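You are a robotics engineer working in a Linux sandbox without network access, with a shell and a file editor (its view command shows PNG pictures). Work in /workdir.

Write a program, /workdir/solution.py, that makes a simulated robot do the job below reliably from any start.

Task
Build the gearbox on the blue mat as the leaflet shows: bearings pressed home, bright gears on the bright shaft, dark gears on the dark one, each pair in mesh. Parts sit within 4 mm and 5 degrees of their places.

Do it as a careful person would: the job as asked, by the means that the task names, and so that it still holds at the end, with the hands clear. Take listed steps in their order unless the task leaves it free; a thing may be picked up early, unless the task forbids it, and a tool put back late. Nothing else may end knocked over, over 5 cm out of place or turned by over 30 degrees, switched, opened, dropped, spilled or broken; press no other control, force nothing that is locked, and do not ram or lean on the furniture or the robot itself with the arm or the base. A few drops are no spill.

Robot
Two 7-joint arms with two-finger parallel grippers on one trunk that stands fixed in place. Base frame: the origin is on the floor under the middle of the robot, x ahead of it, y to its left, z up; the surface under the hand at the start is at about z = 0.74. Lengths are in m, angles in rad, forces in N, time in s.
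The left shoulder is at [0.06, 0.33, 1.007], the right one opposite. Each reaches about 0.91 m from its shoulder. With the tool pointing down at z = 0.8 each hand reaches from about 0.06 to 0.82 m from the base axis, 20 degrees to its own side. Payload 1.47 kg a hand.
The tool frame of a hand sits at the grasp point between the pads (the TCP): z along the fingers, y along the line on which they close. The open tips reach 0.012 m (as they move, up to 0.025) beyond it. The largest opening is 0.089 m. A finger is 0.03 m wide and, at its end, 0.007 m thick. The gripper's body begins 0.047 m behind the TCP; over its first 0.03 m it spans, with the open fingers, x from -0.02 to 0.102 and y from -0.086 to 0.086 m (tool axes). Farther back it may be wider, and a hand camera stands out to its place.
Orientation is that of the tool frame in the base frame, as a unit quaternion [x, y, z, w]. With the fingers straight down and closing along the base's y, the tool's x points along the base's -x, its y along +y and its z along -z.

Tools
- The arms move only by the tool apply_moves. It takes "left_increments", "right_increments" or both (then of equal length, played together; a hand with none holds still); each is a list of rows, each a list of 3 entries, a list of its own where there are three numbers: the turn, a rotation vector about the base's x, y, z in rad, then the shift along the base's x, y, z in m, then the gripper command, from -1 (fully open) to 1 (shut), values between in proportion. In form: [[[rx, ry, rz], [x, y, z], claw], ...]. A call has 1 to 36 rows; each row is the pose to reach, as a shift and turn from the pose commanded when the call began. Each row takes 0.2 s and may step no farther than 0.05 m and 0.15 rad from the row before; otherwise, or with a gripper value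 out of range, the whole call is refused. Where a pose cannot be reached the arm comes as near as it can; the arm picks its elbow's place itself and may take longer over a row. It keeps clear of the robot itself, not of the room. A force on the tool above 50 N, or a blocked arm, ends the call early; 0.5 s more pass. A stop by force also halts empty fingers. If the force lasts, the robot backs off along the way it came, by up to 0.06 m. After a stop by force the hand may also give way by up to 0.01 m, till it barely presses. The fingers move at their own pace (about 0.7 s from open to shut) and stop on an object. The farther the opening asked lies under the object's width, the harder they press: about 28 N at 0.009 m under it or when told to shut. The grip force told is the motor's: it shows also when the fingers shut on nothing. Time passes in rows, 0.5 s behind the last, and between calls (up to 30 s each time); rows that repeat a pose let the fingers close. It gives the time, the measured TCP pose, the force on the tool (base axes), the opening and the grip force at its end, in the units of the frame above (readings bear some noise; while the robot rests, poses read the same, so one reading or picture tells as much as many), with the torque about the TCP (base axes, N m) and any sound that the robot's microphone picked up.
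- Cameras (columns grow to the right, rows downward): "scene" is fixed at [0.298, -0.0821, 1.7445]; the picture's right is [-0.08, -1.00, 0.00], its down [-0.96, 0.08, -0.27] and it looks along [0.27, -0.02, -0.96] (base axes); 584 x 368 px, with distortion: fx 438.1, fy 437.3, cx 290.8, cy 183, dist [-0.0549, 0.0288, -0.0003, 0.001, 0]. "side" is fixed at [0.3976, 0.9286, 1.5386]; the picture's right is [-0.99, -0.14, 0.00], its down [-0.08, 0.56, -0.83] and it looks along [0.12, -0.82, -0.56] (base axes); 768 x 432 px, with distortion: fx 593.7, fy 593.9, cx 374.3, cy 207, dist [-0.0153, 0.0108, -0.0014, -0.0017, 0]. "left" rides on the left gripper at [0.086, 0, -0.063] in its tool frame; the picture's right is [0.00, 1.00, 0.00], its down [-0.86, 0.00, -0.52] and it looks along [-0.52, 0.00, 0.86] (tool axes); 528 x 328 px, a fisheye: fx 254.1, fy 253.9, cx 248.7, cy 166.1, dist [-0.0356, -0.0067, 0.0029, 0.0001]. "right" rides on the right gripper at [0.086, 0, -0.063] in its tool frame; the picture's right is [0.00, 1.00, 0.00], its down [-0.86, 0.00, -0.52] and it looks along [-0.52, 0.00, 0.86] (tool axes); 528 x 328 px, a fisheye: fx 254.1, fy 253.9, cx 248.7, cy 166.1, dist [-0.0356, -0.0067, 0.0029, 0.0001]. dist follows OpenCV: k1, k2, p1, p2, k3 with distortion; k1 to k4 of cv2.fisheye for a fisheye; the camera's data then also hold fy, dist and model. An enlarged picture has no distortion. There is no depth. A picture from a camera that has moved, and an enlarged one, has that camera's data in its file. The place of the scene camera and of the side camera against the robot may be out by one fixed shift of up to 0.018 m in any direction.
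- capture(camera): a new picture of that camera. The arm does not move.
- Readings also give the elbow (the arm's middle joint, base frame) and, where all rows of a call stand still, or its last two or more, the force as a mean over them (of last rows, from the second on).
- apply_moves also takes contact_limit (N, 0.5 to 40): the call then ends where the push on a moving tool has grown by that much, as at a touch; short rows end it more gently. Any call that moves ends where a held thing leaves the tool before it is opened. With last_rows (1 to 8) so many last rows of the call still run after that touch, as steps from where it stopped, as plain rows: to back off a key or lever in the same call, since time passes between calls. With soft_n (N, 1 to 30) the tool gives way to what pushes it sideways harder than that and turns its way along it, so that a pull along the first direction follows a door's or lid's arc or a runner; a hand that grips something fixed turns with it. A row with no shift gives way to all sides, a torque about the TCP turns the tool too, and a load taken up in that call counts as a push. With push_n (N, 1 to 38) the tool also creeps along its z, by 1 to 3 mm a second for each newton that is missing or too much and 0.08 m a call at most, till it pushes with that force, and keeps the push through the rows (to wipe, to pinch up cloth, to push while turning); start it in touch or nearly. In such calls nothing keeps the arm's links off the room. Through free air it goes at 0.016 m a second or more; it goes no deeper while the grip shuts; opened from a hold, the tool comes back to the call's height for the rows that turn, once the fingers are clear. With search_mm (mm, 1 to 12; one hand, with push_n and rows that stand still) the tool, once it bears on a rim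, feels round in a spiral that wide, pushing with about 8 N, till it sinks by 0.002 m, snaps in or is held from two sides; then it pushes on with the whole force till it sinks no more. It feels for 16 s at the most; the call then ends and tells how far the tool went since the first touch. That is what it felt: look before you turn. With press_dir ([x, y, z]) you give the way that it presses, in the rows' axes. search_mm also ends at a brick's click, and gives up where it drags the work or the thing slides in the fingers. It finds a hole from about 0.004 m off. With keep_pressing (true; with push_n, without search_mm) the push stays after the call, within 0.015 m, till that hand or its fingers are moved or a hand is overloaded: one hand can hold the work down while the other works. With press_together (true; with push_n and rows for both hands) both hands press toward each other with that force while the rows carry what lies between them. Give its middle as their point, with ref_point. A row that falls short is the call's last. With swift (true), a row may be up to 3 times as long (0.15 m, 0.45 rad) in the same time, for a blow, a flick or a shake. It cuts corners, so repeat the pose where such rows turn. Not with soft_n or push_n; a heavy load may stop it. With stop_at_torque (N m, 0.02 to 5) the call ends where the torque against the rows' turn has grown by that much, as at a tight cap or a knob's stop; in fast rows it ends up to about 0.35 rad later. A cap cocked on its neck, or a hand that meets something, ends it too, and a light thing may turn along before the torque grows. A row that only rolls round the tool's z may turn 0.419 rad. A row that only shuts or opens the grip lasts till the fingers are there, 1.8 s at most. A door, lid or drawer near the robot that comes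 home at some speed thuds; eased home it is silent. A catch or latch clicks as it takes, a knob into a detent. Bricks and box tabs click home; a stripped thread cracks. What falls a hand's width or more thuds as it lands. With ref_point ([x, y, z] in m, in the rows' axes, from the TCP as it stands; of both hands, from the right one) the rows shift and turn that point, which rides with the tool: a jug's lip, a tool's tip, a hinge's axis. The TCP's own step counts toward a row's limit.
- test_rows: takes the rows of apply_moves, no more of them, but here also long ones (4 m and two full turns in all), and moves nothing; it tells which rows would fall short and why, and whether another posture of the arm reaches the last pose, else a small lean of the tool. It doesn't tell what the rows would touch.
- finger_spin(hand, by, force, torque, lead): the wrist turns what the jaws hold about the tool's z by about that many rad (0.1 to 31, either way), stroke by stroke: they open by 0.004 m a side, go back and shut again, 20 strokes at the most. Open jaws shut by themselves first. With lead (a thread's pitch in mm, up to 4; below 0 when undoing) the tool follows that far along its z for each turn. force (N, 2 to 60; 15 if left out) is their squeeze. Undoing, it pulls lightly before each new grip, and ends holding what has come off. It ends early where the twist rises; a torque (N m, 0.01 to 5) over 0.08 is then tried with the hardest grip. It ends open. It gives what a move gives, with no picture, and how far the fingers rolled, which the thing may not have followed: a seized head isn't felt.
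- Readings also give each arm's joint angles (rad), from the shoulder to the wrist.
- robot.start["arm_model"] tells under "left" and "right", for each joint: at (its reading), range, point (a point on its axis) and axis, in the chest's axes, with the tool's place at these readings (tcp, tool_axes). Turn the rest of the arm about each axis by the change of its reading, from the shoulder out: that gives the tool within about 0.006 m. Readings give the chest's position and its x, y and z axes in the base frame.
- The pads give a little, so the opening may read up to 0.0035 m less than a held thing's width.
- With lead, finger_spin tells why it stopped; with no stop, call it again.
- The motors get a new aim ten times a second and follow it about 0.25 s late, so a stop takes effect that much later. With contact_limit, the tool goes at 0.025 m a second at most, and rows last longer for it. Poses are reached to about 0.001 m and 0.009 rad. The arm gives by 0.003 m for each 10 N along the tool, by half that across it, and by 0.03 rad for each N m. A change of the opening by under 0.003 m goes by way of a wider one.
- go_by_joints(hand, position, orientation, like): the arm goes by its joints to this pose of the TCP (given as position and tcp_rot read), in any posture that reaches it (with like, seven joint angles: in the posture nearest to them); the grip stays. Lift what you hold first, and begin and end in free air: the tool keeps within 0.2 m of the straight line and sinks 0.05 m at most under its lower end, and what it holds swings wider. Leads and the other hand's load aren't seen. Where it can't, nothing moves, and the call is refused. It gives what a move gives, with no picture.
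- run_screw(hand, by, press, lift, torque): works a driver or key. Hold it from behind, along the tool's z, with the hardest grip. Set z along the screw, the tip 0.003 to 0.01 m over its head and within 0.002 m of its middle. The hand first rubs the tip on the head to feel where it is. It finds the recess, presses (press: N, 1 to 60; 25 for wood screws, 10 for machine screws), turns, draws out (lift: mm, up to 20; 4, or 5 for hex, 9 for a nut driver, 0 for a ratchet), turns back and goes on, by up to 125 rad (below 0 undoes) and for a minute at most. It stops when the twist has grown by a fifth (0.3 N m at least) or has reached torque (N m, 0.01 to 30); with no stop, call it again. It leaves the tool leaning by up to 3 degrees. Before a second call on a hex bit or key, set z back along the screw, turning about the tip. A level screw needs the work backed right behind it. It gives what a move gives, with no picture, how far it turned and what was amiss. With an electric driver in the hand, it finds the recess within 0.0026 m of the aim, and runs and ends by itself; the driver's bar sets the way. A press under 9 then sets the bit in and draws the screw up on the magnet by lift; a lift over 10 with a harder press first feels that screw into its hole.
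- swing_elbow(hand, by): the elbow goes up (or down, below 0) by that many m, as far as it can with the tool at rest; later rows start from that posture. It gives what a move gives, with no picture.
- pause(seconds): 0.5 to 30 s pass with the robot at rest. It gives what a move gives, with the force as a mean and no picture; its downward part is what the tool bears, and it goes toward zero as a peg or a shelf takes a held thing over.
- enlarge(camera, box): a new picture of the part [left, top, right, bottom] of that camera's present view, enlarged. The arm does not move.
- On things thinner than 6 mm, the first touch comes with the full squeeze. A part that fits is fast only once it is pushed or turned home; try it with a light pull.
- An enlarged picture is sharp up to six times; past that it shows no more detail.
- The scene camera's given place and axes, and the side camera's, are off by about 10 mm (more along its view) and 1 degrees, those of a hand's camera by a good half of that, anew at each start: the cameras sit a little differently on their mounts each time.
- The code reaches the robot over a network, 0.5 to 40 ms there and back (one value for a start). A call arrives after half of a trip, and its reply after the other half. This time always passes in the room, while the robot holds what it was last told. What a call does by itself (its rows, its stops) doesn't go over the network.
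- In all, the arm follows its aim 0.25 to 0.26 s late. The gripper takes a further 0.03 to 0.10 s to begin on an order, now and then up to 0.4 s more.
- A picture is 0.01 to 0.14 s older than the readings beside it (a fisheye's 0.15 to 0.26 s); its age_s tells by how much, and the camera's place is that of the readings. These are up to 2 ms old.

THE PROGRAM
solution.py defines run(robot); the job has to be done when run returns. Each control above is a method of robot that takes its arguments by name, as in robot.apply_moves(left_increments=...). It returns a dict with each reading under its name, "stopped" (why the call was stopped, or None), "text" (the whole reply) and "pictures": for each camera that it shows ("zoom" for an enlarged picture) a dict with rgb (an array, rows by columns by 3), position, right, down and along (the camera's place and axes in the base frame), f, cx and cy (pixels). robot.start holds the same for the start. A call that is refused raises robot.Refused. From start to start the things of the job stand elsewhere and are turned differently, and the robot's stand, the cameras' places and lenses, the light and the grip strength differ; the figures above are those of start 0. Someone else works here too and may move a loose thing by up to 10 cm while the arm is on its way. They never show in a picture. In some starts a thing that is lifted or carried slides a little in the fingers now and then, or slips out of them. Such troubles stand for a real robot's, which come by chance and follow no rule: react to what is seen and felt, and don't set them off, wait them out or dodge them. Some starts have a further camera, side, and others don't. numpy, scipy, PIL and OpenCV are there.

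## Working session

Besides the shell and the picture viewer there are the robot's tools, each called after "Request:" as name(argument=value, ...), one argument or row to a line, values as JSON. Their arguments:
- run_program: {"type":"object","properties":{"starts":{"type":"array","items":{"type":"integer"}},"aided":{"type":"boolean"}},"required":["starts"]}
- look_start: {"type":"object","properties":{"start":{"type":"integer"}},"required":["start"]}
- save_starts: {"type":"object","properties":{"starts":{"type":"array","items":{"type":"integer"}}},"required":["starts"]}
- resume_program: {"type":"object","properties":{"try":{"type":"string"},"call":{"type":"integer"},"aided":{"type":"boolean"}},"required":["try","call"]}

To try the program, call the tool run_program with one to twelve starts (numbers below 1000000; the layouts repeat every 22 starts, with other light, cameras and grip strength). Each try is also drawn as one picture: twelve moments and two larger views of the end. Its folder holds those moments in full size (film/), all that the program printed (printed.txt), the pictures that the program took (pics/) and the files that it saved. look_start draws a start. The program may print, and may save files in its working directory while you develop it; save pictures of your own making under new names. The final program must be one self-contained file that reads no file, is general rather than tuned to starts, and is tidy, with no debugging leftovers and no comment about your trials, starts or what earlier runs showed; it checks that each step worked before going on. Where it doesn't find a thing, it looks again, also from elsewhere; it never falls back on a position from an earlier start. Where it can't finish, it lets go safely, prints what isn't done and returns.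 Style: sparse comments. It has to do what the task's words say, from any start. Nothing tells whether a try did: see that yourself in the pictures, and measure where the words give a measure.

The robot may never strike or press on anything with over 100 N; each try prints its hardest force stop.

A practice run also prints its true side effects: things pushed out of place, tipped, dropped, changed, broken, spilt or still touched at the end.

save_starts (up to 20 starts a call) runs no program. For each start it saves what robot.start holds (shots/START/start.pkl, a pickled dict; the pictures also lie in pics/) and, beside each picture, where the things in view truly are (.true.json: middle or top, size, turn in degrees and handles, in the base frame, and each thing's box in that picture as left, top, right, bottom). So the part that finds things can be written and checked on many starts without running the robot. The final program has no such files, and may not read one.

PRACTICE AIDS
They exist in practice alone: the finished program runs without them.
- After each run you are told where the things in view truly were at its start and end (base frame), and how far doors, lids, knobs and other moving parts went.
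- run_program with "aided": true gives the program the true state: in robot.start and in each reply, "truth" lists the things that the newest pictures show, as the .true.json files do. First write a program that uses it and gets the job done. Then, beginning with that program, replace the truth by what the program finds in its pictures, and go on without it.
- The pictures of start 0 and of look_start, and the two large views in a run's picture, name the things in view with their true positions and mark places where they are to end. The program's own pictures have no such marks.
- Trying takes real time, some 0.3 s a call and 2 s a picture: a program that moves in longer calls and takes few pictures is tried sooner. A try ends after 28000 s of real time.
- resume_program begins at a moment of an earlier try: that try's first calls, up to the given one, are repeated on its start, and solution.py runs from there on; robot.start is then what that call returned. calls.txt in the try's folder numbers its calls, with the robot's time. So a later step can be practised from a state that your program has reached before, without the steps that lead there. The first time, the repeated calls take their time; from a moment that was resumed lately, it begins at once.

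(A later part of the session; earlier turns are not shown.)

```bash
cd /workdir && cat src/sight.py && cat hooks.py off.py
```

```text
PLAN_STEP = 0.0008
LEAST_TINTS = {"red": (0.07, -0.033, -0.037), "seal": (0.036, -0.016, -0.02), "gold": (0.036, 0.014, -0.05),
               "green": (-0.04, 0.05, -0.01), "blue": (-0.06, -0.012, 0.072)}


def ways(shifts=(), turns=()):
    """The freedoms of a fit: shifts and turns, each as large as is to be expected."""
    return np.array([(*shift, 0, 0, 0) for shift in shifts] + [(0, 0, 0, *turn) for turn in turns])


def ways_on_table(part):
    return ways(0.003 * np.eye(3)[:2], [] if part.upright else [0.06 * UP])


def ways_in_space(part):
    return ways(0.004 * np.eye(3), 0.1 * frame_of(part.axis).T[:2])


def peaks(score, count):
    cells = np.argwhere((score == cv2.dilate(score, np.ones((9, 9)))) & (score > 0.15))
    return sorted(map(tuple, cells), key=lambda cell: -score[cell])[:count]


def ramp(value, low, high):
    return float(np.clip((value - low) / (high - low), 0, 1))


def colour_match(colour, samples):
    levels, tints = samples[:2].mean(1), samples / (samples.sum(1, keepdims=True) + 1e-6) - 1 / 3
    if colour not in LEAST_TINTS:
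        shade = ramp(levels.min(), 0.62, 0.8) if colour == "steel" else ramp(levels[0], 0.82, 0.7) * ramp(levels[0], 0.25, 0.35)
        return shade * ramp(norm(tints).max(), 0.05, 0.03)
    least = np.array(LEAST_TINTS[colour])
    amounts = tints @ least / (least @ least)
    ends = ramp(amounts[2] / max(amounts[:2].min(), 1e-6), 1, 0.7) if len(amounts) > 2 else ramp(levels[0], 0.45, 0.6)
    return ramp(amounts[:2].min(), 0.4, 0.9) * ramp(unit(tints[:2].mean(0)) @ unit(least), 0.86, 0.95) * ends


def tooth_match(part, picture):
    teeth = part.kind.teeth
    colours = picture.sample(picture.smooth, picture.project(part.ring(0.9 * teeth, 9.5, 8 * teeth)[0]))
    power = (abs(np.fft.rfft(colours, axis=0) / len(colours)) ** 2).sum(1)
    return min(1.0, 0.4 + 1.2 * math.sqrt(power[teeth] / (power[8:teeth + 8].sum() + 0.005)))


def paint_match(part, picture):
    """From 0 to 1: how well the colour of the face or the flank is the kind's."""
    kind, sight = part.kind, unit(picture.eye - part.centre)
    if not kind.long and sight @ part.axis < 0:
        part = part.flipped()
    matches = []
    if sight @ part.axis > 0.4:
        matches.append(colour_match(kind.colour, np.array([picture.colour(part.ring(*ring)[0]) for ring in kind.paint])))
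    if kind is DARK_SHAFT or (not part.upright and (kind.slender or kind is COLLAR)):
        line, across = segment(part.at(0.3 * kind.height), part.at(0.8 * kind.height), 20)[0], unit(np.cross(part.axis, sight))
        for side in (-0.6, 0, 0.6) if kind.colour == "steel" else (0,):
            out = kind.holds[0][0] * MM * (side * across + math.sqrt(1 - side ** 2) * np.cross(across, part.axis))
            matches.append(colour_match(kind.colour, picture.colour(line + out)[None]))
    return max(matches, default=0.6)


def seen_outline(bench, part, picture, known=None, close=False):
    """The part's edges that the picture shows; None if too few."""
    points, tangents, sides = part.outline(picture.eye, close)
    shown = (sides >= 0) & picture.shows(picture.project(points)) & picture.past_fingers(points)
    if not shown.any() or (part.upright and not picture.shows(picture.project(part.at(part.kind.height)))):
        return None
    shown[shown] = ~bench.hidden(points[shown], picture.eye, known)
    return (points[shown], tangents[shown], sides[shown]) if shown.sum() > (0.55 if part.upright else 0.35) * (sides >= 0).sum() else None


def fit_shape(bench, part, pictures, freedoms, known=None, span=0.0, close=False):
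    """The part moved till its edges lie on those of the pictures, with a score from 0 to 1 for each that shows it; or None."""
    seen = {picture: seen_outline(bench, part, picture, known, close) for picture in pictures}
    pictures = [picture for picture in pictures if seen[picture] is not None]
    if not pictures:
        return None
    centre, start = part.centre, np.zeros(6)

    def outline(amounts, picture):
        change, (points, tangents, _) = start + amounts @ freedoms, seen[picture]
        turn = turn_of(change[3:])
        return centre + change[:3] + (points - centre) @ turn.T, tangents @ turn.T

    if span:
        shifts = square_grid(0, span, 0.0008).reshape(-1, 3)[:, :2] @ unit(freedoms[:2, :3])
        points, tangents, _ = seen[pictures[0]]
        start[:3] = shifts[pictures[0].edge_support(points[::2] + shifts[:, None], tangents[::2], 0.0009).mean(1).argmax()]
    scale = pictures[0].focus[0] / norm(pictures[0].eye - centre)
    widths = (0.001, 0.0006) if len(freedoms) < 3 else (0.002, 0.0012, 0.0007)
    amounts = fit_edges(pictures, outline, np.zeros(len(freedoms)), np.ones(len(freedoms)), [max(1.5, width * scale) for width in widths + (0.0003,) * close])
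    sights = []
    for picture in pictures:
        support, sides = picture.edge_support(*outline(amounts, picture), 0.0007), seen[picture][2]
        weakest = min([support[sides == side].mean() for side in range(4) if (sides == side).sum() > 5] + [1])
        sights.append((max(support.mean() if part.upright else (support.mean() + weakest) / 2, 0), picture.eye))
    change = start + amounts @ freedoms
    return replace(part.moved(change[:3], change[3:]), sights=tuple(sights))


def sighted(bench, part, pictures, freedoms, known=None, span=0.0):
    """As fit_shape, the scores also weighed by colour and teeth."""
    part = fit_shape(bench, part, pictures, freedoms, known, span)
    if part is not None:
        showing = [picture for picture in pictures if any(np.array_equal(picture.eye, eye) for _, eye in part.sights)]
        paint = np.mean([paint_match(part, each) * (tooth_match(part, each) if part.kind.teeth and part.upright else 1) for each in showing])
        part.sights = tuple((score * paint, eye) for score, eye in part.sights)
    return part


def fair_sight(part, picture):
    sight = picture.eye - part.centre
    return norm(sight) < 0.52 and unit(sight)[2] > 0.6


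def clashes(part, other):
    balls = part.balls()
    return (other.gap(balls[:, :3]) - balls[:, 3]).min() < -0.003


# ---- parts that stand on the table

def standing_guesses(bench, picture, kinds):
    middle = at_height(picture.middle(), bench.case.pose[2])
    cells = square_grid(middle, min(0.2, 0.7 * norm(middle - picture.eye) * picture.size[0] / picture.focus[0]), PLAN_STEP)
    support = cv2.resize(bench.support(cells[1::3, 1::3]), cells.shape[:2], interpolation=cv2.INTER_NEAREST)
    feet, fields, guesses = cells + np.nan_to_num(support)[..., None] * MM * UP, {}, []
    for kind in kinds:
        if kind in (BRIGHT_SHAFT, DARK_SHAFT, SPINDLE):
            guesses += bench.rack_places(kind)
        if kind in (BRIGHT_SHAFT, DARK_SHAFT):
            continue
        level = kind.marks[0][1]
        if round(level / 3) not in fields:
            fields[round(level / 3)] = picture.plan_edges(feet + level * MM * UP)
        rings = joined([circle(0, radius * MM, 64) for radius, height in kind.marks if abs(height - level) < 2])
        score = match(fields[round(level / 3)], *rings, PLAN_STEP) * np.isfinite(support)
        guesses += [Part(kind, feet[cell].copy(), UP) for cell in peaks(score, 16 if kind.slender else 4)]
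    return guesses


def recheck(bench, picture):
    """Corrects the known standing parts by a picture, and forgets those that it shows are not there."""
    for part in sorted((each for each in bench.loose if each.upright), key=lambda each: each.score):
        found = sighted(bench, part, [picture], ways_on_table(part), part, 0.004) if fair_sight(part, picture) else None
        if found is None:
            continue
        if found.score < (0.15 if part.sure else 0.24):
            bench.loose.remove(part)
            continue
        if norm(picture.eye - part.centre) < 1.2 * min(norm(eye - part.centre) for _, eye in part.sights) + 0.05:
            part.foot, part.axis = found.foot, found.axis
        part.sights += found.sights


def discover(bench, picture, kinds):
    """Adds the standing parts that a picture shows, in place of weaker ones at the same spot."""
    found = []
    for guess in standing_guesses(bench, picture, kinds):
        rivals = [part for part in bench.loose if clashes(guess, part)]
        if any(part.score > 0.6 or part.kind == guess.kind for part in rivals):
            continue
        if fair_sight(guess, picture) and paint_match(guess, picture) > 0.15:
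            found.append(sighted(bench, guess, [picture], ways_on_table(guess), next(iter(rivals), None), 0.007 * guess.kind.long))
    for part in sorted((each for each in found if each and each.score > 0.33), key=lambda each: -each.score):
        rivals = [other for other in bench.loose if clashes(part, other)]
        if all(part.score > other.score + 0.1 * other.sure for other in rivals) and not any(clashes(part, other) for other in bench.fitted):
            if rivals or seen_outline(bench, part, picture) is not None:
                bench.loose = [other for other in bench.loose if other not in rivals] + [part]


# ---- parts that lie anyhow

def aspects(kind):
    """Axes, in a camera's frame, for all the ways that a kind can look."""
    reach, axes = max(kind.height / 2, kind.radius), []
    for tilt in (0.6, 0.9, 1.15, 1.57) if kind.slender else (0.2, 0.55, 0.8, 1.0, 1.2, 1.45):
        count = min(math.ceil(2 * reach * math.sin(tilt)), 72 if kind.slender else 20)
        axes += list(heading(around(count)) * math.sin(tilt) - math.cos(tilt) * UP)
    return np.array(axes)


def in_sight(bench, guess, picture, known=None):
    near = guess.centre + 0.015 * unit(picture.eye - guess.centre)
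    return fair_sight(guess, picture) and picture.shows(picture.project(near), 10) and not bench.hidden(near[None], picture.eye, known)[0]


def fallen_guesses(bench, picture, kind, count=6):
    """Poses in which the picture may show the part; their depth and their slope toward the eye are rough."""
    middle, axes, stride = picture.middle() - picture.eye, aspects(kind), 3 if kind.long else 2
    view, pixel = frame_of(unit(middle)), 0.0007 / norm(middle)
    angles = square_grid(0, math.atan(0.55 * picture.size[0] / picture.focus[0]), pixel)
    rays = (angles * np.sinc(norm(angles) / math.pi)[..., None] + np.cos(norm(angles))[..., None] * UP) @ view.T
    field, pad = picture.plan_edges(picture.eye + rays, True), 130
    maps = [np.maximum(field @ way - 0.6 * norm(field), 0) for way in doubled(heading(around(12) / 2)).astype(np.float32)]
    maps = np.array([cv2.GaussianBlur(cv2.dilate(each, np.ones((3, 3))), (0, 0), 0.5 * stride) for each in maps]) / 0.4
    maps = np.pad(maps - 0.8 * cv2.GaussianBlur(maps.mean(0), (0, 0), 4), ((0, 0), (pad, pad), (pad, pad)))
    points, tangents, sides = (values[:, ::2] for values in Part(kind, -axes * kind.height / 2 * MM, axes).outline(-0.3 * UP))
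    channels = np.round(np.arctan2(-tangents[..., 1], tangents[..., 0]) / math.pi * 12).astype(int) % 12
    busy = cv2.GaussianBlur(norm(field), (0, 0), kind.radius)[::stride, ::stride] > 0.03
    found = []
    for distance in norm(middle) * 0.93 ** np.arange(-3, 7):
        centres, likely = picture.eye + distance * rays[::stride, ::stride], busy.copy()
        likely[busy] = abs(bench.solid_gap(centres[busy]) - 0.01) < 0.019
        cells = np.ravel_multi_index(stride * np.argwhere(likely).T + pad, maps.shape[1:])
        offsets = np.clip(np.round(points[..., :2] / distance / pixel).astype(int), -pad, pad) @ [maps.shape[2], 1] + channels * maps[0].size
        scores = []
        for offset, side in zip(offsets, sides):
            members = (side[side >= 0, None] == np.unique(side[side >= 0])).astype(np.float32)
            means = maps.ravel()[cells[:, None] + offset[side >= 0]] @ (members / members.sum(0))
            scores.append(0.75 * means.mean(1) + 0.25 * means.min(1))
        best, which = np.zeros(busy.shape), np.zeros(busy.shape, int)
        best[likely], which[likely] = np.max(scores, 0), np.argmax(scores, 0)
        for cell in peaks(best, 2 * count):
            axis = view @ frame_of(unit(centres[cell] - picture.eye) @ view) @ axes[which[cell]]
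            guess = Part(kind, centres[cell] - axis * kind.height / 2 * MM, axis)
            if in_sight(bench, guess, picture):
                found.append((best[cell] * (0.3 + paint_match(guess, picture)), guess))
    guesses = []
    for _, guess in sorted(found, key=lambda each: -each[0]):
        if all(norm(unit(guess.centre - picture.eye) - unit(other.centre - picture.eye)) > 0.025 for other in guesses):
            guesses.append(guess)
    return guesses[:count]


def best_pose(part, pictures, changes):
    """Of these changes (shift, turn) to a part's pose, the one whose edges the pictures bear out best."""
    moved, total = part.moved(changes[:, :3], changes[:, 3:]), 0
    for picture in pictures:
        points, tangents, sides = (values[:, ::3] for values in moved.outline(picture.eye))
        shown = (sides >= 0) & picture.shows(picture.project(points)) & picture.past_fingers(points)
        total = total + (picture.edge_support(points, tangents, crisp=True) * shown).sum(1) / (shown.sum(1) + 8)
    return replace(moved, foot=moved.foot[total.argmax()], axis=moved.axis[total.argmax()])


def lattice(*spans):
    """All sums of one step out of each span; a span is a change and the multiples of it."""
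    return sum(np.multiply.outer(steps, change) for (change, _), steps in zip(spans, np.meshgrid(*(span[1] for span in spans)))).reshape(-1, 6)


def free_fit(bench, guess, pictures, known):
    kind, ray = guess.kind, unit(guess.centre - pictures[0].eye)
    depth, slope = ways([ray], [unit(np.cross(guess.axis, ray))])
    part = best_pose(guess, pictures, lattice((depth, np.arange(-0.03, 0.031, 0.003)), (slope, np.arange(-1.7, 1.71, 0.1 if kind.long else 0.2))))
    scatter = np.random.default_rng(0).normal(size=(250, 5)) * [1, 1, 1, *[1 if kind.long else 2.5] * 2]
    scatter[0] = 0
    for size in (0.5, 0.35, 0.2):
        part = best_pose(part, pictures, size * scatter @ ways_in_space(part))
        if kind.long:
            part = best_pose(part, pictures, lattice((ways([part.axis])[0], np.arange(-0.024, 0.025, 0.0008))))
    part = fit_shape(bench, part if kind.long or part.axis[2] > 0 else part.flipped(), pictures, ways_in_space(part), known)
    return part and sighted(bench, part, pictures, ways_in_space(part), known)


def level_fits(bench, part, pictures, known):
    """The part standing or lying on the level that it is nearest to."""
    tilt = 0 if part.upright else part.kind.lying_tilt
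    axis = math.sin(tilt) * unit(part.axis * [1, 1, 0]) + math.cos(tilt) * UP
    for level in {0, np.nan_to_num(bench.support(part.centre[None])[0])}:
        centre = at_height(part.centre, bench.case.pose[2] + level * MM + part.kind.ride(tilt))
        if abs(centre[2] - part.centre[2]) < 0.006:
            guess = Part(part.kind, centre - axis * part.kind.height / 2 * MM, axis)
            yield sighted(bench, guess, pictures, ways_on_table(guess), known, 0.003)


def placed_in_space(bench, guess, pictures, known=None):
    """A rough guess fitted to all the pictures that show it; None unless it rests on something."""
    pictures = [each for each in pictures if in_sight(bench, guess, each, known)][:4]
    if len(pictures) < 2:
        return None
    fits = [free_fit(bench, start, pictures, known) for start in (guess, guess.flipped())[:1 + guess.kind.long]]
    free = max(filter(None, fits), key=lambda fit: fit.score, default=None)
    if free is None:
        return None
    fits = [(0.05 + fit.score, fit) for fit in level_fits(bench, free, pictures, known) if fit] + [(free.score, free)]
    fits = [(score, fit) for score, fit in fits if abs(bench.solid_gap(fit.skin(), known).min()) < 0.005]
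    return max(fits, key=lambda each: each[0])[1] if fits else None


# ---- a part in the fingers, and in the case

def ways_in_fingers(rotation):
    x, y, z = rotation.T
    return ways([0.002 * x, 0.002 * z, 0.001 * y], [0.03 * y])


def slipped_pose(bench, load, picture):
    """Of all the ways that a part can have slid and swung between the pads, the one that the picture bears out best."""
    position, rotation = picture.tool()
    closing, fits = rotation[:, 1], []
    lever = load.centre - load.at(np.clip((position + 0.02 * rotation[:, 2] - load.foot) @ load.axis / MM, 0, load.kind.height))
    ahead, down, swing = ways([np.cross(closing, UP), -UP], [closing])
    for first in np.arange(-1.8, 1.8, 0.4):
        angles = first + np.arange(0, 0.4, 0.033 if load.kind.long else 0.08)
        changes = lattice((ahead, np.arange(-0.005, 0.0051, 0.001)), (down, np.arange(-0.004, 0.0131, 0.001)), (swing, angles))
        changes[:, :3] += turn_of(changes[:, 3:]) @ lever - lever
        fits.append(fit_shape(bench, best_pose(load, [picture], changes), [picture], ways_in_fingers(rotation)))
    return max(filter(None, fits), key=lambda fit: fit.score, default=None)


def case_offset(bench, picture, load=None):
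    """How far the case lies from where it is thought to be, as seen in this one picture."""
    points, tangents = bench.case.lay(*joined(rim_holes()))
    shown = picture.shows(picture.project(points), 8) & picture.past_fingers(points) & ~bench.hidden(points, picture.eye)
    if load is not None:
        shown &= load.gap(sight_lines(points, picture.eye)).min(1) > 0.001
    if shown.sum() < 40:
        return np.median(bench.lifts) * UP
    offset = fit_edges([picture], lambda shift, _: (points[shown] + shift, tangents[shown]), np.zeros(3), np.full(3, 0.001), (6, 3, 2))
    support = picture.edge_support(points[shown] + offset, tangents[shown], 0.0005).mean()
    trace("case offset", offset * 1e3, shown.sum(), support)
    if support < 0.5 or norm(offset) > 0.003:
        return np.median(bench.lifts) * UP
    bench.lifts.append(offset[2])
    return offset


def seen_above(bench, home, picture, most):
    """The part as the picture shows it at its place or up to most above; None if it doesn't."""
    offset, fits = case_offset(bench, picture), []
    known = next((part for part in bench.fitted if norm(part.foot - home.foot) < 1e-6), None)
    for high in np.arange(0, most, 0.002):
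        fit = fit_shape(bench, home.moved(offset + high * UP), [picture], ways([0.004 * UP, *0.0002 * np.eye(3)[:2]]), known)
        if fit:
            fits.append((fit.score - 0.05 * (high > 0) - 2 * high, fit.moved(-offset)))
    score, best = max(fits, key=lambda each: each[0], default=(0, None))
    trace("above", best, best and (best.foot - home.foot) * 1e3)
    return best if score > 0.3 and best.foot[2] > home.foot[2] - 0.002 else None


class Coverage:
    """How well the pictures of a search have shown each place of the table."""

    def __init__(self, bench, focus):
        cells = square_grid(bench.mat.spot((-100, 0)), 0.42, 0.02)
        heights, (x, y, _) = bench.support(cells), bench.mat.local(cells)
        if focus is not None:
            heights[bench.in_case(cells)] = RIM
        self.bench, self.pictures = bench, []
        self.cells = cells + (np.nan_to_num(heights)[..., None] + 14) * MM * UP
        self.interest = np.isfinite(heights) * np.clip(1.2 + (MAT_HALF[0] + x) / 180, 0, 1) * (abs(y) < MAT_HALF[1] + 30)
        if focus is not None:
            self.interest *= 0.1 + np.exp(-(norm((cells - focus)[..., :2]) / 0.15) ** 2)
        self.unseen = np.ones(heights.shape)

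    @property
    def open_share(self):
        return (self.interest * self.unseen).sum() / self.interest.sum()

    def add(self, picture):
        self.pictures.append(picture)
        sight = picture.eye - self.cells
        shown = (self.interest > 0) & (norm(sight) < 0.5) & (unit(sight)[..., 2] > 0.65) & picture.past_fingers(self.cells)
        shown &= picture.shows(picture.project(self.cells), 30) & picture.shows(picture.project(self.cells + 0.05 * UP), 10)
        shown[shown] = ~self.bench.hidden(self.cells[shown], picture.eye)
        self.unseen[shown] *= 0.15

    def next_target(self, near, blur):
        gain = cv2.GaussianBlur(self.interest * self.unseen ** 2, (0, 0), blur) * (self.interest > 0)
        target = self.cells[np.unravel_index((gain / (1 + norm(self.cells - near))).argmax(), gain.shape)]
        self.unseen *= 1 - 0.6 * np.exp(-(norm(self.cells - target) / 0.07) ** 2)
        return target
import builtins, pickle, traceback
_log=open('log.txt','w'); _t0=time.time(); _S={'t':0,'n':0,'pics':0}
np.set_printoptions(precision=2,suppress=True,linewidth=250)
def _short(g): return g.kind.name.replace('bright','b').replace('dark','d').replace(' gear','').replace(' ','')+('' if g.upright else '~')
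def _fmt(a):
    if isinstance(a,Part): return f"{_short(a)}@{(a.centre*1e3).round(1)}"+('' if a.axis[2]>0.999 else f"ax{a.axis}")+(f" s{a.score:.2f}x{len(a.sights)}" if a.sights else '')
    if isinstance(a,Bench): return ' '.join(f"{_short(g)}({g.centre[0]*1e3:.0f},{g.centre[1]*1e3:.0f}){g.score:.2f}{'' if g.sure else '?'}" for g in a.loose)
    if isinstance(a,Stroke): return f"[c{a.cost:.1f} yaw{math.atan2(-a.rotation[1,0],-a.rotation[0,0])%6.283:.2f} p{math.asin(-a.rotation[2,0]):.2f} o{a.opening*1e3:.0f} d{a.drop*1e3:.1f}]"
    if isinstance(a,Plan): return f"{a.arm.side} c{a.cost:.1f} {_fmt(a.pick)} {_fmt(a.place)} held{(a.pick.held.foot*1e3).round()} p{pitch_of(a.pick.held):.2f} out{(a.way_out[:2]*1e3).round()} to {(a.place.target.foot*1e3).round()} t{math.acos(a.place.target.axis[2]):.2f}"
    if isinstance(a,(float,np.floating)): return f"{a:.2f}"
    return str(a).replace('\n',' | ')
def trace(*a): builtins.print(f"{_S['t']:.0f}s #{_S['n']} p{_S['pics']}",*map(_fmt,a),file=_log,flush=True)
def print(*a): trace('PRINT',*a); builtins.print(*a)
class _Robot:
    def __init__(s,r): s._r=r; s.start=r.start; s.Refused=r.Refused
    def __getattr__(s,name):
        f=getattr(s._r,name)
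        def g(**k):
            r=f(**k); _S['n']+=1; _S['t']=r.get('time',_S['t'])
            if name in('capture','enlarge'): _S['pics']+=1
            _S['truth']=r.get('truth')
            h=[l for l in r.get('text','').splitlines() if l.startswith('heard')]
            if h or (r.get('stopped') and 'contact_limit' not in k): trace('  >',name,(r.get('stopped') or '')[:110],h)
            return r
        return g
_pic=Arm.picture
def _picture(s,*a,**k):
    p=_pic(s,*a,**k); b=s.bench
    pickle.dump(dict(jpg=cv2.imencode('.png',p.rgb)[1],position=p.place,right=p.axes[0],down=p.axes[1],along=p.axes[2],f=p.focus[0],fy=p.focus[1],cx=p.centre[0]+.5,cy=p.centre[1]+.5,model='fisheye' if p.fisheye is not None else None,dist=p.fisheye,
      opening=p.opening,arm=s.side,mount=s.camera.mount,grey=s.camera.grey,frames=[f and f.pose for f in(b.case,b.mat,b.leaflet,b.rack)],loose=[(g.kind.name,g.foot,g.axis,g.sights) for g in b.loose],fitted=[(g.kind.name,g.foot,g.axis,()) for g in b.fitted],held=s.held and (s.held.kind.name,s.held.foot,s.held.axis,()),n=_S['n'],truth=_S.get('truth')),_pk); _pk.flush()
    T=_S.get('truth'); T=T.get('things',T) if isinstance(T,dict) else T
    if T and s.held:
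        try:
            c=s.load().centre; t=min(T,key=lambda t:norm(t['centre']-c))
            if 0.002<norm(t['centre']-c)<0.03: trace('  truth',t['name'],(t['centre']-c)@s.rotation*1e3,'tilt',t.get('tilt'))
        except Exception as e: trace('truth?',repr(e),str(T)[:300])
    return p
Arm.picture=_picture; _pk=open('pics.pkl','wb')
_run=run
def run(robot):
    try: _run(_Robot(robot))
    except Exception: trace('EXC',traceback.format_exc()); builtins.print(traceback.format_exc()[-600:])
    trace('END real',time.time()-_t0,'cpu',time.process_time(),'MB',__import__('resource').getrusage(0).ru_maxrss//1000)
def restore(robot,name,p,cls=None):
    """dev: a Job in the state of picture p of an earlier run"""
    f=open(f'/workdir/runs/{name}/pics.pkl','rb'); E=[pickle.load(f) for _ in range(p)]; e=E[-1]; K={k.name:k for k in KIT}
    st=pickle.load(open(f'/workdir/shots/{int(name.split("start")[1])%22}/start.pkl','rb'))
    r=_Robot(robot); r.start=dict(robot.start); r.start.setdefault('arm_model',st['arm_model'])
    for k in('chest position','chest axes'): r.start.setdefault(k,st[k])
    r.start['pictures']={s:robot.capture(camera=s)['pictures'][s] for s in('left','right')}
    job=(cls or Job)(r); b=job.bench; mk=lambda t:Part(K[t[0]],t[1],t[2],t[3])
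    b.case,b.mat,b.leaflet,b.rack=[Frame(x) for x in e['frames']]; b.loose=[mk(t) for t in e['loose']]; b.fitted=[mk(t) for t in e['fitted']]; b.surveyed=True
    for arm in(job.right,job.left):
        own=[x for x in E if x['arm']==arm.side]
        if own: arm.camera.mount,arm.camera.grey,arm.calibrated=own[-1]['mount'],own[-1]['grey'],True
        arm.opening=min(float(arm.read('grip_width')),FULL_OPENING)
    arm=getattr(job,e['arm'])
    if e['held']:
        arm.held=mk(e['held']); arm.width=2*arm.held.kind.holds[0][0]*MM; arm.opening=max(arm.width-0.01,0)
        arm.held_look=job.load_look(arm,arm.held)[0]
    job.todo=job.todo[len(b.fitted):]; job.wanted=[s.kind for s in job.todo]; job.left.parked=True
    return job
import pickle,sys,glob,json
from PIL import Image
ns=globals()
for f in ('head','util','kin','picture','case','parts','bench','sight','arm','plan','scout','job'):
    try: exec(compile(open(f'/workdir/src/{f}.py').read(),f'src/{f}.py','exec'),ns)
    except FileNotFoundError: pass
np.set_printoptions(precision=2,suppress=True,linewidth=200,legacy='1.25')
from dev import grid
def load(n,run='016'):
    L=pickle.load(open(f'/workdir/runs/{run}_start{n}/log.pkl','rb')); M={'right':Camera(),'left':Camera()}; out={}
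    for e in L: out.setdefault((e['arm'],e['tag']),[]).append(Picture(e,M[e['arm']]))
    return out,M
def cal(n):
    P,M=load(n); c=pickle.load(open(f'/workdir/tmp/cal{n}.pkl','rb')); M['right'].mount=c[0]; M['left'].mount=c[1]; case=Frame(c[2]-[0,0,.054,0])
    fl=case.lay(*circle(np.array([35,-48,FLOOR]),12))[0]
    for a in M: M[a].grey=np.median(np.concatenate([e.sample(e.smooth,e.project(fl)) for e in P[a,'case']]),0)
    return P,case
def bench_for(n,B=None):
    P,c=cal(n); B=B or Bench(); B.set_case(c); B.rack=Frame(pickle.load(open(f'/workdir/tmp/rack{n}.pkl','rb'))); B.loose=[]; B.fitted=[]; return P,B
def rgbplan(p,middle,span,step):
    px=p.project(square_grid(np.array(middle),span,step)); return (np.clip(p.sample(p.smooth,px)**2,0,255)*p.shows(px)[...,None]).astype(np.uint8)
def draw(p,pts,im=None,col=(255,0,255)):
    im=p.rgb.copy() if im is None else im
    for q in p.project(pts):
        if p.shows(q,1): im[int(round(q[1])),int(round(q[0]))]=col
    return im
def truth(n):
    T={}
    for f in glob.glob(f'/workdir/shots/{n%22}/pics/*.true.json'):
        for t in json.load(open(f))['things']: T[t['name'],tuple(np.round(t['centre'],2))]=t
    return list(T.values())
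STARTS=(0,1,9,14,15,29)
def short(g): return g.kind.name.replace('bright','b').replace('dark','d').replace(' gear','').replace(' ','')+('' if g.upright else '~')
def crop(B,p,part,txt,half=None,n=180,known=None):
    q=p.project(part.centre); s=(half or max(part.kind.height*0.6,part.kind.radius*1.5))*MM*p.focus[0]/norm(p.eye-part.centre); h=n//2; k=h/s
    im=cv2.warpAffine(p.rgb,np.array([[k,0,h-k*q[0]],[0,k,h-k*q[1]]]),(n,n),flags=cv2.INTER_CUBIC)
    sh=seen_outline(B,part,p,known); pts=vis(part,p) if sh is None else sh[0]
    for u in (p.project(pts)-q)*k+h:
        if (0<u).all() and (u<n-1).all(): im[int(round(u[1])),int(round(u[0]))]=(255,0,255)
    cv2.putText(im,txt,(2,12),0,0.4,(255,255,0)); return im
KIND={k.name:k for k in KIT}
def runpics(name):
    out=[]; f=open(f'/workdir/runs/{name}/pics.pkl','rb')
    while True:
        try: out.append(pickle.load(f))
        except Exception: return out
_B=None
def state(e):
    """bench, picture, held for a pics.pkl entry"""
    global _B
    _B=_B or Bench(); B=_B
    B.case,B.mat,B.leaflet,B.rack=[None if f is None else Frame(f) for f in e['frames']]
    mk=lambda t: Part(KIND[t[0]],t[1],t[2],t[3])
    B.loose=[mk(t) for t in e['loose']]; B.fitted=[mk(t) for t in e['fitted']]; B.surveyed=True
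    c=Camera(); c.mount,c.grey=e['mount'],e['grey']
    p=Picture(dict(e,rgb=cv2.imdecode(e['jpg'],1)),c,e['opening'])
    return B,p,(mk(e['held']) if e['held'] else None)
def vis(g,p):
    a,_,s=g.outline(p.eye); return a[s>=0]
def things(e):
    T=e.get('truth') or []; return T.get('things',T) if isinstance(T,dict) else T
def trace(*a): pass
```

```bash
cd /workdir && cat src/picture.py src/kin.py | head -290; cat tmp/pl.py tmp/pr.py; cat mock.py | head -40
```

```text
CAMERA_PLACE = np.array([0.086, 0.0, -0.063])
CAMERA_AXES = np.array([[0.0, 1.0, 0.0], [-0.85592, 0.0, -0.51711], [-0.51711, 0.0, 0.85592]])


class Camera:
    """What is learnt about a hand camera: its mount's error (shift, turn) and how it shows grey."""

    def __init__(self):
        self.mount, self.grey = np.zeros(6), np.ones(3)


class Picture:
    def __init__(self, data, camera, opening=0.0):
        self.rgb, self.camera, self.opening = data["rgb"], camera, opening
        self.place = np.array(data["position"])
        left, _, right = np.linalg.svd([data["right"], data["down"], data["along"]])
        self.axes = left @ right
        self.focus = np.array([data["f"], data.get("fy", data["f"])])
        self.centre = np.array([data["cx"], data["cy"]]) - 0.5
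        self.fisheye = data["dist"] if data.get("model") == "fisheye" else None
        self.size = np.array(self.rgb.shape[1::-1])
        self.smooth = cv2.GaussianBlur(np.sqrt(self.rgb.astype(np.float32)), (0, 0), 0.8)

    def field(self):
        return edge_field(self.smooth)

    def crisp_field(self):
        return cv2.GaussianBlur(edge_field(self.smooth, True), (0, 0), 1.0)

    @property
    def eye(self):
        return self.place + self.camera.mount[:3] @ self.axes

    def tool(self):
        rotation = self.axes.T @ CAMERA_AXES
        return self.place - rotation @ CAMERA_PLACE, rotation

    def project(self, points):
        local = (points - self.eye) @ (self.axes.T @ turn_of(self.camera.mount[3:]))
        flat, depth = local[..., :2], local[..., 2:]
        if self.fisheye is None:
            return flat / np.maximum(depth, 1e-3) * self.focus + self.centre
        angle = np.arctan2(norm(flat)[..., None], depth)
        bent = angle * (1 + sum(k * angle ** (2 * i + 2) for i, k in enumerate(self.fisheye)))
        return unit(flat) * bent * self.focus + self.centre

    def shows(self, pixels, border=3):
        return ((pixels > border) & (pixels < self.size - 1 - border)).all(-1)

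    def past_fingers(self, points):
        position, rotation = self.tool()
        eye, local = (self.eye - position) @ rotation, (points - position) @ rotation
        clear = True
        for face in (0.015, -0.015):
            share = np.minimum((eye[0] - face) / np.maximum(eye[0] - local[..., :1], 1e-6), 1)
            x, y, z = np.moveaxis(eye + share * (local - eye), -1, 0)
            clear &= (x > 0.016) | (z > 0.028) | ((abs(y) < self.opening / 2) & (z > -0.04))
        return clear

    def sample(self, image, pixels):
        grid = pixels.astype(np.float32).reshape(-1, pixels.shape[-2], 2)
        values = cv2.remap(image, grid, None, cv2.INTER_LINEAR, borderMode=cv2.BORDER_REPLICATE)
        return values.reshape(pixels.shape[:-1] + image.shape[2:])

    def normals(self, points, tangents):
        pixels = self.project(points)
        along = unit(self.project(points + 1e-4 * tangents) - pixels)
        return pixels, along[..., ::-1] * [1, -1]

    def nearest_edges(self, points, tangents, reach):
        """For each point the strongest edge within reach (pixels) across its tangent, and its normal."""
        pixels, normals = self.normals(points, tangents)
        steps = np.arange(-reach - 1, reach + 1.1, 0.5)
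        strip = self.sample(self.smooth, pixels[:, None] + steps[:, None] * normals[:, None])
        slope = norm(ndimage.gaussian_filter1d(strip, 1.2, axis=1, order=1, mode="nearest"))
        peaks = (slope[:, 1:-1] > slope[:, :-2]) & (slope[:, 1:-1] >= slope[:, 2:])
        best = (peaks * slope[:, 1:-1] / (1 + (steps[1:-1] / reach * 2) ** 2)).argmax(1)
        before, top, after = (slope[np.arange(len(best)), best + i] for i in range(3))
        offsets = steps[best + 1] + 0.25 * (before - after) / np.minimum(before - 2 * top + after, -1e-9)
        found = peaks.any(1) & (top > 0.03) & self.shows(pixels, reach + 2)
        return pixels + offsets[:, None] * normals, normals, found

    def edge_support(self, points, tangents, width=None, crisp=False):
        """For each point, from -1 to 1: how well there is an edge along its tangent, peaking within width if given."""
        pixels, normals = self.normals(points, tangents)
        support = (self.sample(self.crisp_field if crisp else self.field, pixels) * doubled(normals)).sum(-1)
        if width is None:
            return support
        stride = normals * np.maximum(width * self.focus[0] / norm(points - self.eye), 0.8)[..., None]
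        colours = np.array([self.sample(self.smooth, pixels + step * stride) for step in np.arange(-2.5, 3)])
        slopes = (np.diff(colours, axis=0) ** 2).sum(-1)
        return support * np.maximum(slopes[2], 0.5 * slopes[1:4].max(0)) / (slopes.max(0) + 1e-6)

    def colour(self, points):
        return np.median(self.sample(self.smooth, self.project(points)), 0) / self.camera.grey

    def plan_edges(self, cells, crisp=False):
        """The edge field of the picture laid on a grid of points."""
        pixels = self.project(cells)
        return edge_field(self.sample(self.smooth, pixels), crisp) * self.shows(pixels)[..., None]

    def middle(self):
        ray = np.append((self.size / 2 - self.centre) / self.focus, 1) @ self.axes
        return self.eye + ray * (TABLE - self.eye[2]) / ray[2]


def doubled(directions):
    x, y = directions[..., 0], directions[..., 1]
    return np.stack([x * x - y * y, 2 * x * y], -1)


def edge_field(image, crisp=False):
    """Edge directions as doubled angles, saturating at weak contrast; if crisp, without shading and shadows."""
    dx, dy = (cv2.Sobel(image, cv2.CV_32F, *order, scale=1 / 8) for order in ((1, 0), (0, 1)))
    xx, yy, xy = ((a * b) @ np.ones(3, np.float32) for a, b in ((dx, dx), (dy, dy), (dx, dy)))
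    floor = 0.2 ** 2
    if crisp:
        slope = np.sqrt(xx + yy)
        ridge = np.maximum(slope - cv2.GaussianBlur(slope, (0, 0), 2.0), 0)
        floor = (0.06 * slope / (ridge + 1e-4)) ** 2 + 1e-6
    return np.dstack([xx - yy, 2 * xy]) / (xx + yy + floor)[..., None]


def match(field, points, tangents, step):
    """Mean edge support of a flat outline, for its origin at each cell of a plan's edge field."""
    cells = np.round(points[:, :2] / step).astype(int)
    half = abs(cells).max()
    kernel = np.zeros((2 * half + 1, 2 * half + 1, 2), np.float32)
    np.add.at(kernel, tuple((cells + half).T), doubled(tangents[:, :2] * [1, -1]) / len(points))
    return sum(cv2.filter2D(field[..., i], -1, kernel[..., i], borderType=cv2.BORDER_CONSTANT) for i in range(2))


def square_grid(middle, span, step):
    offsets = np.arange(-span, span, step)
    return middle + np.stack(np.meshgrid(offsets, offsets, 0, indexing="ij"), -1)[:, :, 0]


def circle(centre, radius, count=32):
    angles = around(count)
    return centre + radius * heading(angles), heading(angles + math.pi / 2)


def segment(begin, end, count):
    return np.linspace(begin, end, count + 2)[1:-1], np.tile(unit(np.subtract(end, begin)), (count, 1))


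def polygon(corners, spacing):
    corners = np.array(corners, float)
    return joined([segment(a, b, int(norm(b - a) / spacing)) for a, b in zip(corners, np.roll(corners, -1, 0))])


def joined(pieces):
    return tuple(np.concatenate(column) for column in zip(*pieces))


def fit_edges(pictures, outline, guess, spread, reaches):
    """Adjusts values so that outline(values, picture) -> points, tangents lies on the pictures' edges."""
    values = guess
    for reach in reaches:
        edges = [picture.nearest_edges(*outline(values, picture), reach) for picture in pictures]

        def misfit(trial):
            gaps = [((picture.project(outline(trial, picture)[0]) - pixels) * normals).sum(1)[found]
                    for picture, (pixels, normals, found) in zip(pictures, edges)]
            return np.concatenate([softened(np.concatenate(gaps) / (0.15 * reach)), (trial - guess) / spread])

        values = least_squares(misfit, values, x_scale=spread, max_nfev=8).x
    return values


def softened(residuals):
    return np.sign(residuals) * np.sqrt(np.log1p(residuals ** 2))
class Kinematics:
    """One arm's joints, from robot.start["arm_model"]; works on batches of postures."""

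    def __init__(self, model, chest, chest_axes):
        self.at = np.array(model["at"])
        self.range = np.array(model["range"])
        self.axes = unit(np.array(model["axis"]) @ chest_axes)
        self.points = np.array(model["point"]) @ chest_axes + chest
        self.tcp = np.array(model["tcp"]) @ chest_axes + chest
        self.tool = (np.array(model["tool_axes"]) @ chest_axes).T
        shoulder, elbow, wrist = self.points[[0, 3, 5]]
        z = self.tool[:, 2]
        self.upper, self.fore = norm(elbow - shoulder), norm(wrist - elbow)
        self.upper_bend = math.acos(abs(self.axes[2] @ unit(elbow - shoulder)))
        self.fore_bend = math.acos(abs(self.axes[4] @ unit(wrist - elbow)))
        self.hand = (self.tcp - wrist) @ z
        side = self.tcp - wrist - self.hand * z
        self.offset = norm(side)
        own = self._axes(wrist[None], z, unit(side)[None])[0][0]
        self.signs = np.sign((own * self.axes).sum(-1))
        self.zero = self._angles(self.axes, self.tool[:, 0])

    def _axes(self, wrist, z, radial):
        line = wrist - self.points[0]
        span = norm(line)[:, None]
        line = line / span
        cos_s = (self.upper ** 2 + span ** 2 - self.fore ** 2) / (2 * self.upper * span)
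        cos_w = (self.fore ** 2 + span ** 2 - self.upper ** 2) / (2 * self.fore * span)
        at_shoulder = np.arccos(np.clip(cos_s, -1, 1)) + self.upper_bend
        at_wrist = np.arccos(np.clip(cos_w, -1, 1)) + self.fore_bend
        out, down = (line * radial).sum(-1, keepdims=True), (line @ z)[:, None]
        ratio = np.cos(at_wrist) / np.hypot(out, down)
        pitch = np.arctan2(down, out) + np.arccos(np.clip(ratio, -1, 1))
        fore = np.cos(pitch) * radial + np.sin(pitch) * z
        below = unit(fore - (fore * line).sum(-1, keepdims=True) * line)
        upper = np.cos(at_shoulder) * line - np.sin(at_shoulder) * below
        one = np.ones_like(line)
        axes = [one * UP, unit(np.cross(UP, upper)), upper, np.cross(line, below), fore, np.cross(z, radial), one * z]
        possible = (span[:, 0] < self.upper + self.fore - 0.008) & (abs(ratio[:, 0]) < 0.995)
        return np.stack(axes, 1), possible

    @staticmethod
    def _angles(axes, tool_x):
        edge = np.ones_like(axes[..., :1, :])
        before = np.concatenate([edge * [1, 0, 0], axes[..., :-1, :]], -2)
        after = np.concatenate([axes[..., 1:, :], edge * tool_x], -2)
        return np.arctan2((np.cross(before, after) * axes).sum(-1), (before * after).sum(-1))

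    def in_reach(self, positions, rotations):
        return norm(positions - self.hand * rotations[..., 2] - self.points[0]) < self.upper + self.fore + self.offset

    def postures(self, position, rotation, swings=np.arange(-1.0, 0.81, 0.1)):
        """Elbow-up joint angles that reach a pose, and the wrist's swing for each."""
        z = rotation[:, 2]
        heading = position - self.hand * z - self.points[0]
        heading = math.atan2(heading[1], heading[0]) + swings
        radial = unit(np.cross(z, np.stack([-np.sin(heading), np.cos(heading), 0 * heading], -1)))
        axes, possible = self._axes(position - self.hand * z - self.offset * radial, z, radial)
        axes = axes[possible] * self.signs[:, None]
        axes = np.concatenate([axes, axes * np.array([1, -1, 1, 1, 1, 1, 1])[:, None]])
        middle = self.range.mean(1)
        joints = middle + wrap(self.at + self._angles(axes, rotation[:, 0]) - self.zero - middle)
        within = self.allows(joints)
        return joints[within], np.tile(swings[possible], 2)[within]

    def _chain(self, joints):
        turn, shift = np.tile(np.eye(3), (len(joints), 1, 1)), np.zeros((len(joints), 3))
        points, axes = [], []
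        for axis, point, angle in zip(self.axes, self.points, (joints - self.at).T):
            points.append(turn @ point + shift)
            axes.append(turn @ axis)
            step = turn_of(angle[:, None] * axis)
            shift = shift + np.einsum("nij,nj->ni", turn, point - step @ point)
            turn = turn @ step
        return turn @ self.tcp + shift, turn @ self.tool, np.array(points), np.array(axes)

    def forward(self, joints):
        """Tool positions and rotations, and the centres of the balls that cover the links."""
        positions, rotations, points, axes = self._chain(joints)
        shoulder, elbow, wrist, flange = points[[0, 3, 5, 6]]
        upper, hinge, fore, fork, z = (axes * self.signs[:, None, None])[2:]
        balls = [shoulder + 0.19 * upper, elbow - 0.055 * hinge, elbow + 0.04 * hinge, wrist - 0.27 * fore,
                 wrist - 0.17 * fore, wrist - 0.09 * fore + 0.045 * fork, wrist - 0.04 * fore + 0.055 * fork,
                 wrist + 0.055 * fork, wrist - 0.015 * fork, flange - 0.1 * z, flange - 0.05 * z, flange]
        return positions, rotations, np.stack(balls, 1)

    def slid(self, joints, shift, steps=4):
        """The postures after a straight move of the tool, made with the least motion of the joints."""
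        for _ in range(steps):
            positions, _, points, axes = self._chain(joints)
            jacobians = np.concatenate([np.cross(axes, positions - points), axes], -1).swapaxes(0, 1)
            joints = joints + np.append(shift / steps, np.zeros(3)) @ np.linalg.pinv(jacobians)
        return joints

    def allows(self, joints):
        return ((joints > self.range[:, 0] + 0.12) & (joints < self.range[:, 1] - 0.12)).all(1)


LINK_RADII = np.array([0.065, 0.07, 0.065, 0.06, 0.052, 0.042, 0.042, 0.044, 0.05, 0.045, 0.045, 0.047])
exec(open('/workdir/off.py').read())
from mock import Mock
def sf(a): return f"[c{a.cost:.1f} y{math.atan2(-a.rotation[1,0],-a.rotation[0,0])%6.283:.1f} p{math.asin(-a.rotation[2,0]):.2f} d{a.drop*1e3:.0f}]"
def pf(pl,J,st): return 'NONE' if not pl else f"{pl.arm.side[0]}{'' if pl.part.kind==st.kind else ' OTHER'} {'relay t%.2f'%math.acos(pl.place.target.axis[2]) if pl.place.target.differs(J.home(st)) else ''} c{pl.cost:.1f} {sf(pl.pick)} {sf(pl.place)}"+(f" out{norm(pl.way_out)*1e3:.0f}" if pl.way_out.any() else '')
def job(n):
    J=Job(Mock(n%22,ns)); P,B=bench_for(n,J.bench); B.surveyed=True
    B.loose=[Part(KIND[a],f,x,((s,UP),)*2) for a,f,x,s in pickle.load(open(f'/workdir/tmp/loose{n}.pkl','rb')) if s>0.41]
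    return J,B
if __name__=='__main__':
  for n in [int(a) for a in sys.argv[1:]]:
    J,B=job(n)
    for st in STEPS:
        ps=[p for p in B.loose if p.kind==st.kind]
        if ps:
            t=time.time(); pl=J.plan(ps[0],st); B.loose.remove(ps[0])
            print(short(ps[0]),(ps[0].foot[:2]*1e3).round(),pf(pl,J,st),round(time.time()-t,1))
        B.fitted.append(J.home(st))
__name__='x'
exec(open('/workdir/tmp/pl.py').read())
rng=np.random.default_rng(int(sys.argv[1])); T0=time.time()
while time.time()-T0<float(sys.argv[2]):
    n=rng.choice(STARTS); J,B=job(n); i=rng.choice([2,3,4,16,17,18]); st=STEPS[i]; k=st.kind
    own=[p for p in B.loose if p.kind==k]
    if not own: continue
    for s in STEPS[:i]:
        B.fitted.append(J.home(s)); g=[p for p in B.loose if p.kind==s.kind]
        if g and not (s.kind==k and len(g)<2): B.loose.remove(g[0])
    o=[p for p in B.loose if p.kind==k][0]; B.loose.remove(o)
    for _ in range(200):
        ax=math.sin(k.lying_tilt)*heading(rng.uniform(0,6.28))+math.cos(k.lying_tilt)*UP
        c=at_height(o.centre+rng.normal(size=3)*0.05,B.case.pose[2]+k.ride(k.lying_tilt)); p=Part(k,c-ax*k.height/2*MM,ax,((0.5,UP),)*2)
        if B.solid_gap(p.skin()+0.0005*UP,None,500).min()>0: break
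    else: continue
    if rng.random()<0.5:
        d=np.cross(unit(ax*[1,1,0]),UP)*rng.choice([-1,1])*0.001
        for _ in range(80):
            if B.solid_gap(p.moved(d).skin()+0.0005*UP,None,500).min()<0: break
            p=p.moved(d)
    B.loose.append(p); t=time.time(); out=[]
    print(n,short(p),(p.centre[:2]*1e3).round(),'hd%.1f'%math.atan2(ax[1],ax[0]),'wall%.0f'%(B.room_gap(p.skin()*[1,1,0]+0.8*UP).min()*1e3),'fix%.0f'%(B.fixture_gap(p.skin()).min()*1e3),end=': ')
    for _ in range(3):
        pl=J.plan(p,st); out.append(pf(pl,J,st))
        if not pl or not pl.place.target.differs(J.home(st)): break
        B.loose.remove(pl.part); r=pl.place.target; r=replace(r if not r.upright else Part(r.kind,at_height(r.centre,B.case.pose[2]),UP),sights=((0.5,UP),)*2); B.loose.append(r)
        if pl.part is p: p=r
    print(' => '.join(out),round(time.time()-t),flush=True)
import pickle, numpy as np
from scipy.spatial.transform import Rotation as Rot
class Mock:
    """kinematics only, grey pictures"""
    class Refused(Exception): pass
    def __init__(s,n,ns):
        s.ns=ns; s.start=pickle.load(open(f'/workdir/shots/{n}/start.pkl','rb')); s.r={k:v for k,v in s.start.items() if k not in('pictures','arm_model')}; s.calls=0
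        s.K={h:ns['Kinematics'](s.start['arm_model'][h],np.array(s.start['chest position']),np.eye(3)) for h in('left','right')}
    def go_by_joints(s,hand,position,orientation,like):
        q0=np.array(s.r[hand+'_joint angles']); s.calls+=1
        s.r.update({hand+'_position':position,hand+'_tcp_rot':orientation,hand+'_joint angles':like,'time':round(s.r['time']+1.5+abs(q0-like).max()*0.5,1),'stopped':None}); return dict(s.r)
    def apply_moves(s,**k):
        s.calls+=1
        for h in('left','right'):
            rows=k.get(h+'_increments')
            if not rows: continue
            assert len(rows)<=36; P=np.array([[0,0,0]]+[r[1] for r in rows]); assert np.linalg.norm(np.diff(P,axis=0),axis=1).max()<=0.05
            p=np.array(s.r[h+'_position'])+rows[-1][1]; R=Rot.from_quat(s.r[h+'_tcp_rot']).as_matrix()
            q,_=s.K[h].postures(p,R,np.arange(-1.2,1.0,0.02))
            if len(q): s.r[h+'_joint angles']=list(q[abs(q-s.r[h+'_joint angles']).sum(1).argmin()])
            else: print('MOCK: unreachable slide',p)
            s.r.update({h+'_position':list(p),h+'_grip_width':(1-rows[-1][2])/2*0.0888,'time':round(s.r['time']+0.5+0.2*len(rows),1),'stopped':None})
        return dict(s.r)
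    def cam(s,h):
        R=Rot.from_quat(s.r[h+'_tcp_rot']).as_matrix(); a=s.ns['CAMERA_AXES']@R.T
        return dict(s.start['pictures'][h],position=np.array(s.r[h+'_position'])+R@s.ns['CAMERA_PLACE'],right=a[0],down=a[1],along=a[2])
    def capture(s,camera): return {'pictures':{camera:s.cam(camera)}}
    def enlarge(s,camera,box):
        assert 0<=box[0]<box[2]<=528 and 0<=box[1]<box[3]<=328,box
        return {'pictures':{'zoom':s.cam(camera)}}
if __name__=='__main__':
    import sys,os,time
    ns={'__name__':'sol'}; src=open('/workdir/solution.py').read(); os.chdir('/workdir/tmp'); exec(compile(src,'solution.py','exec'),ns); time.sleep=lambda t:0
    for n in sys.argv[1:]: ns['run'](Mock(int(n),ns))
```

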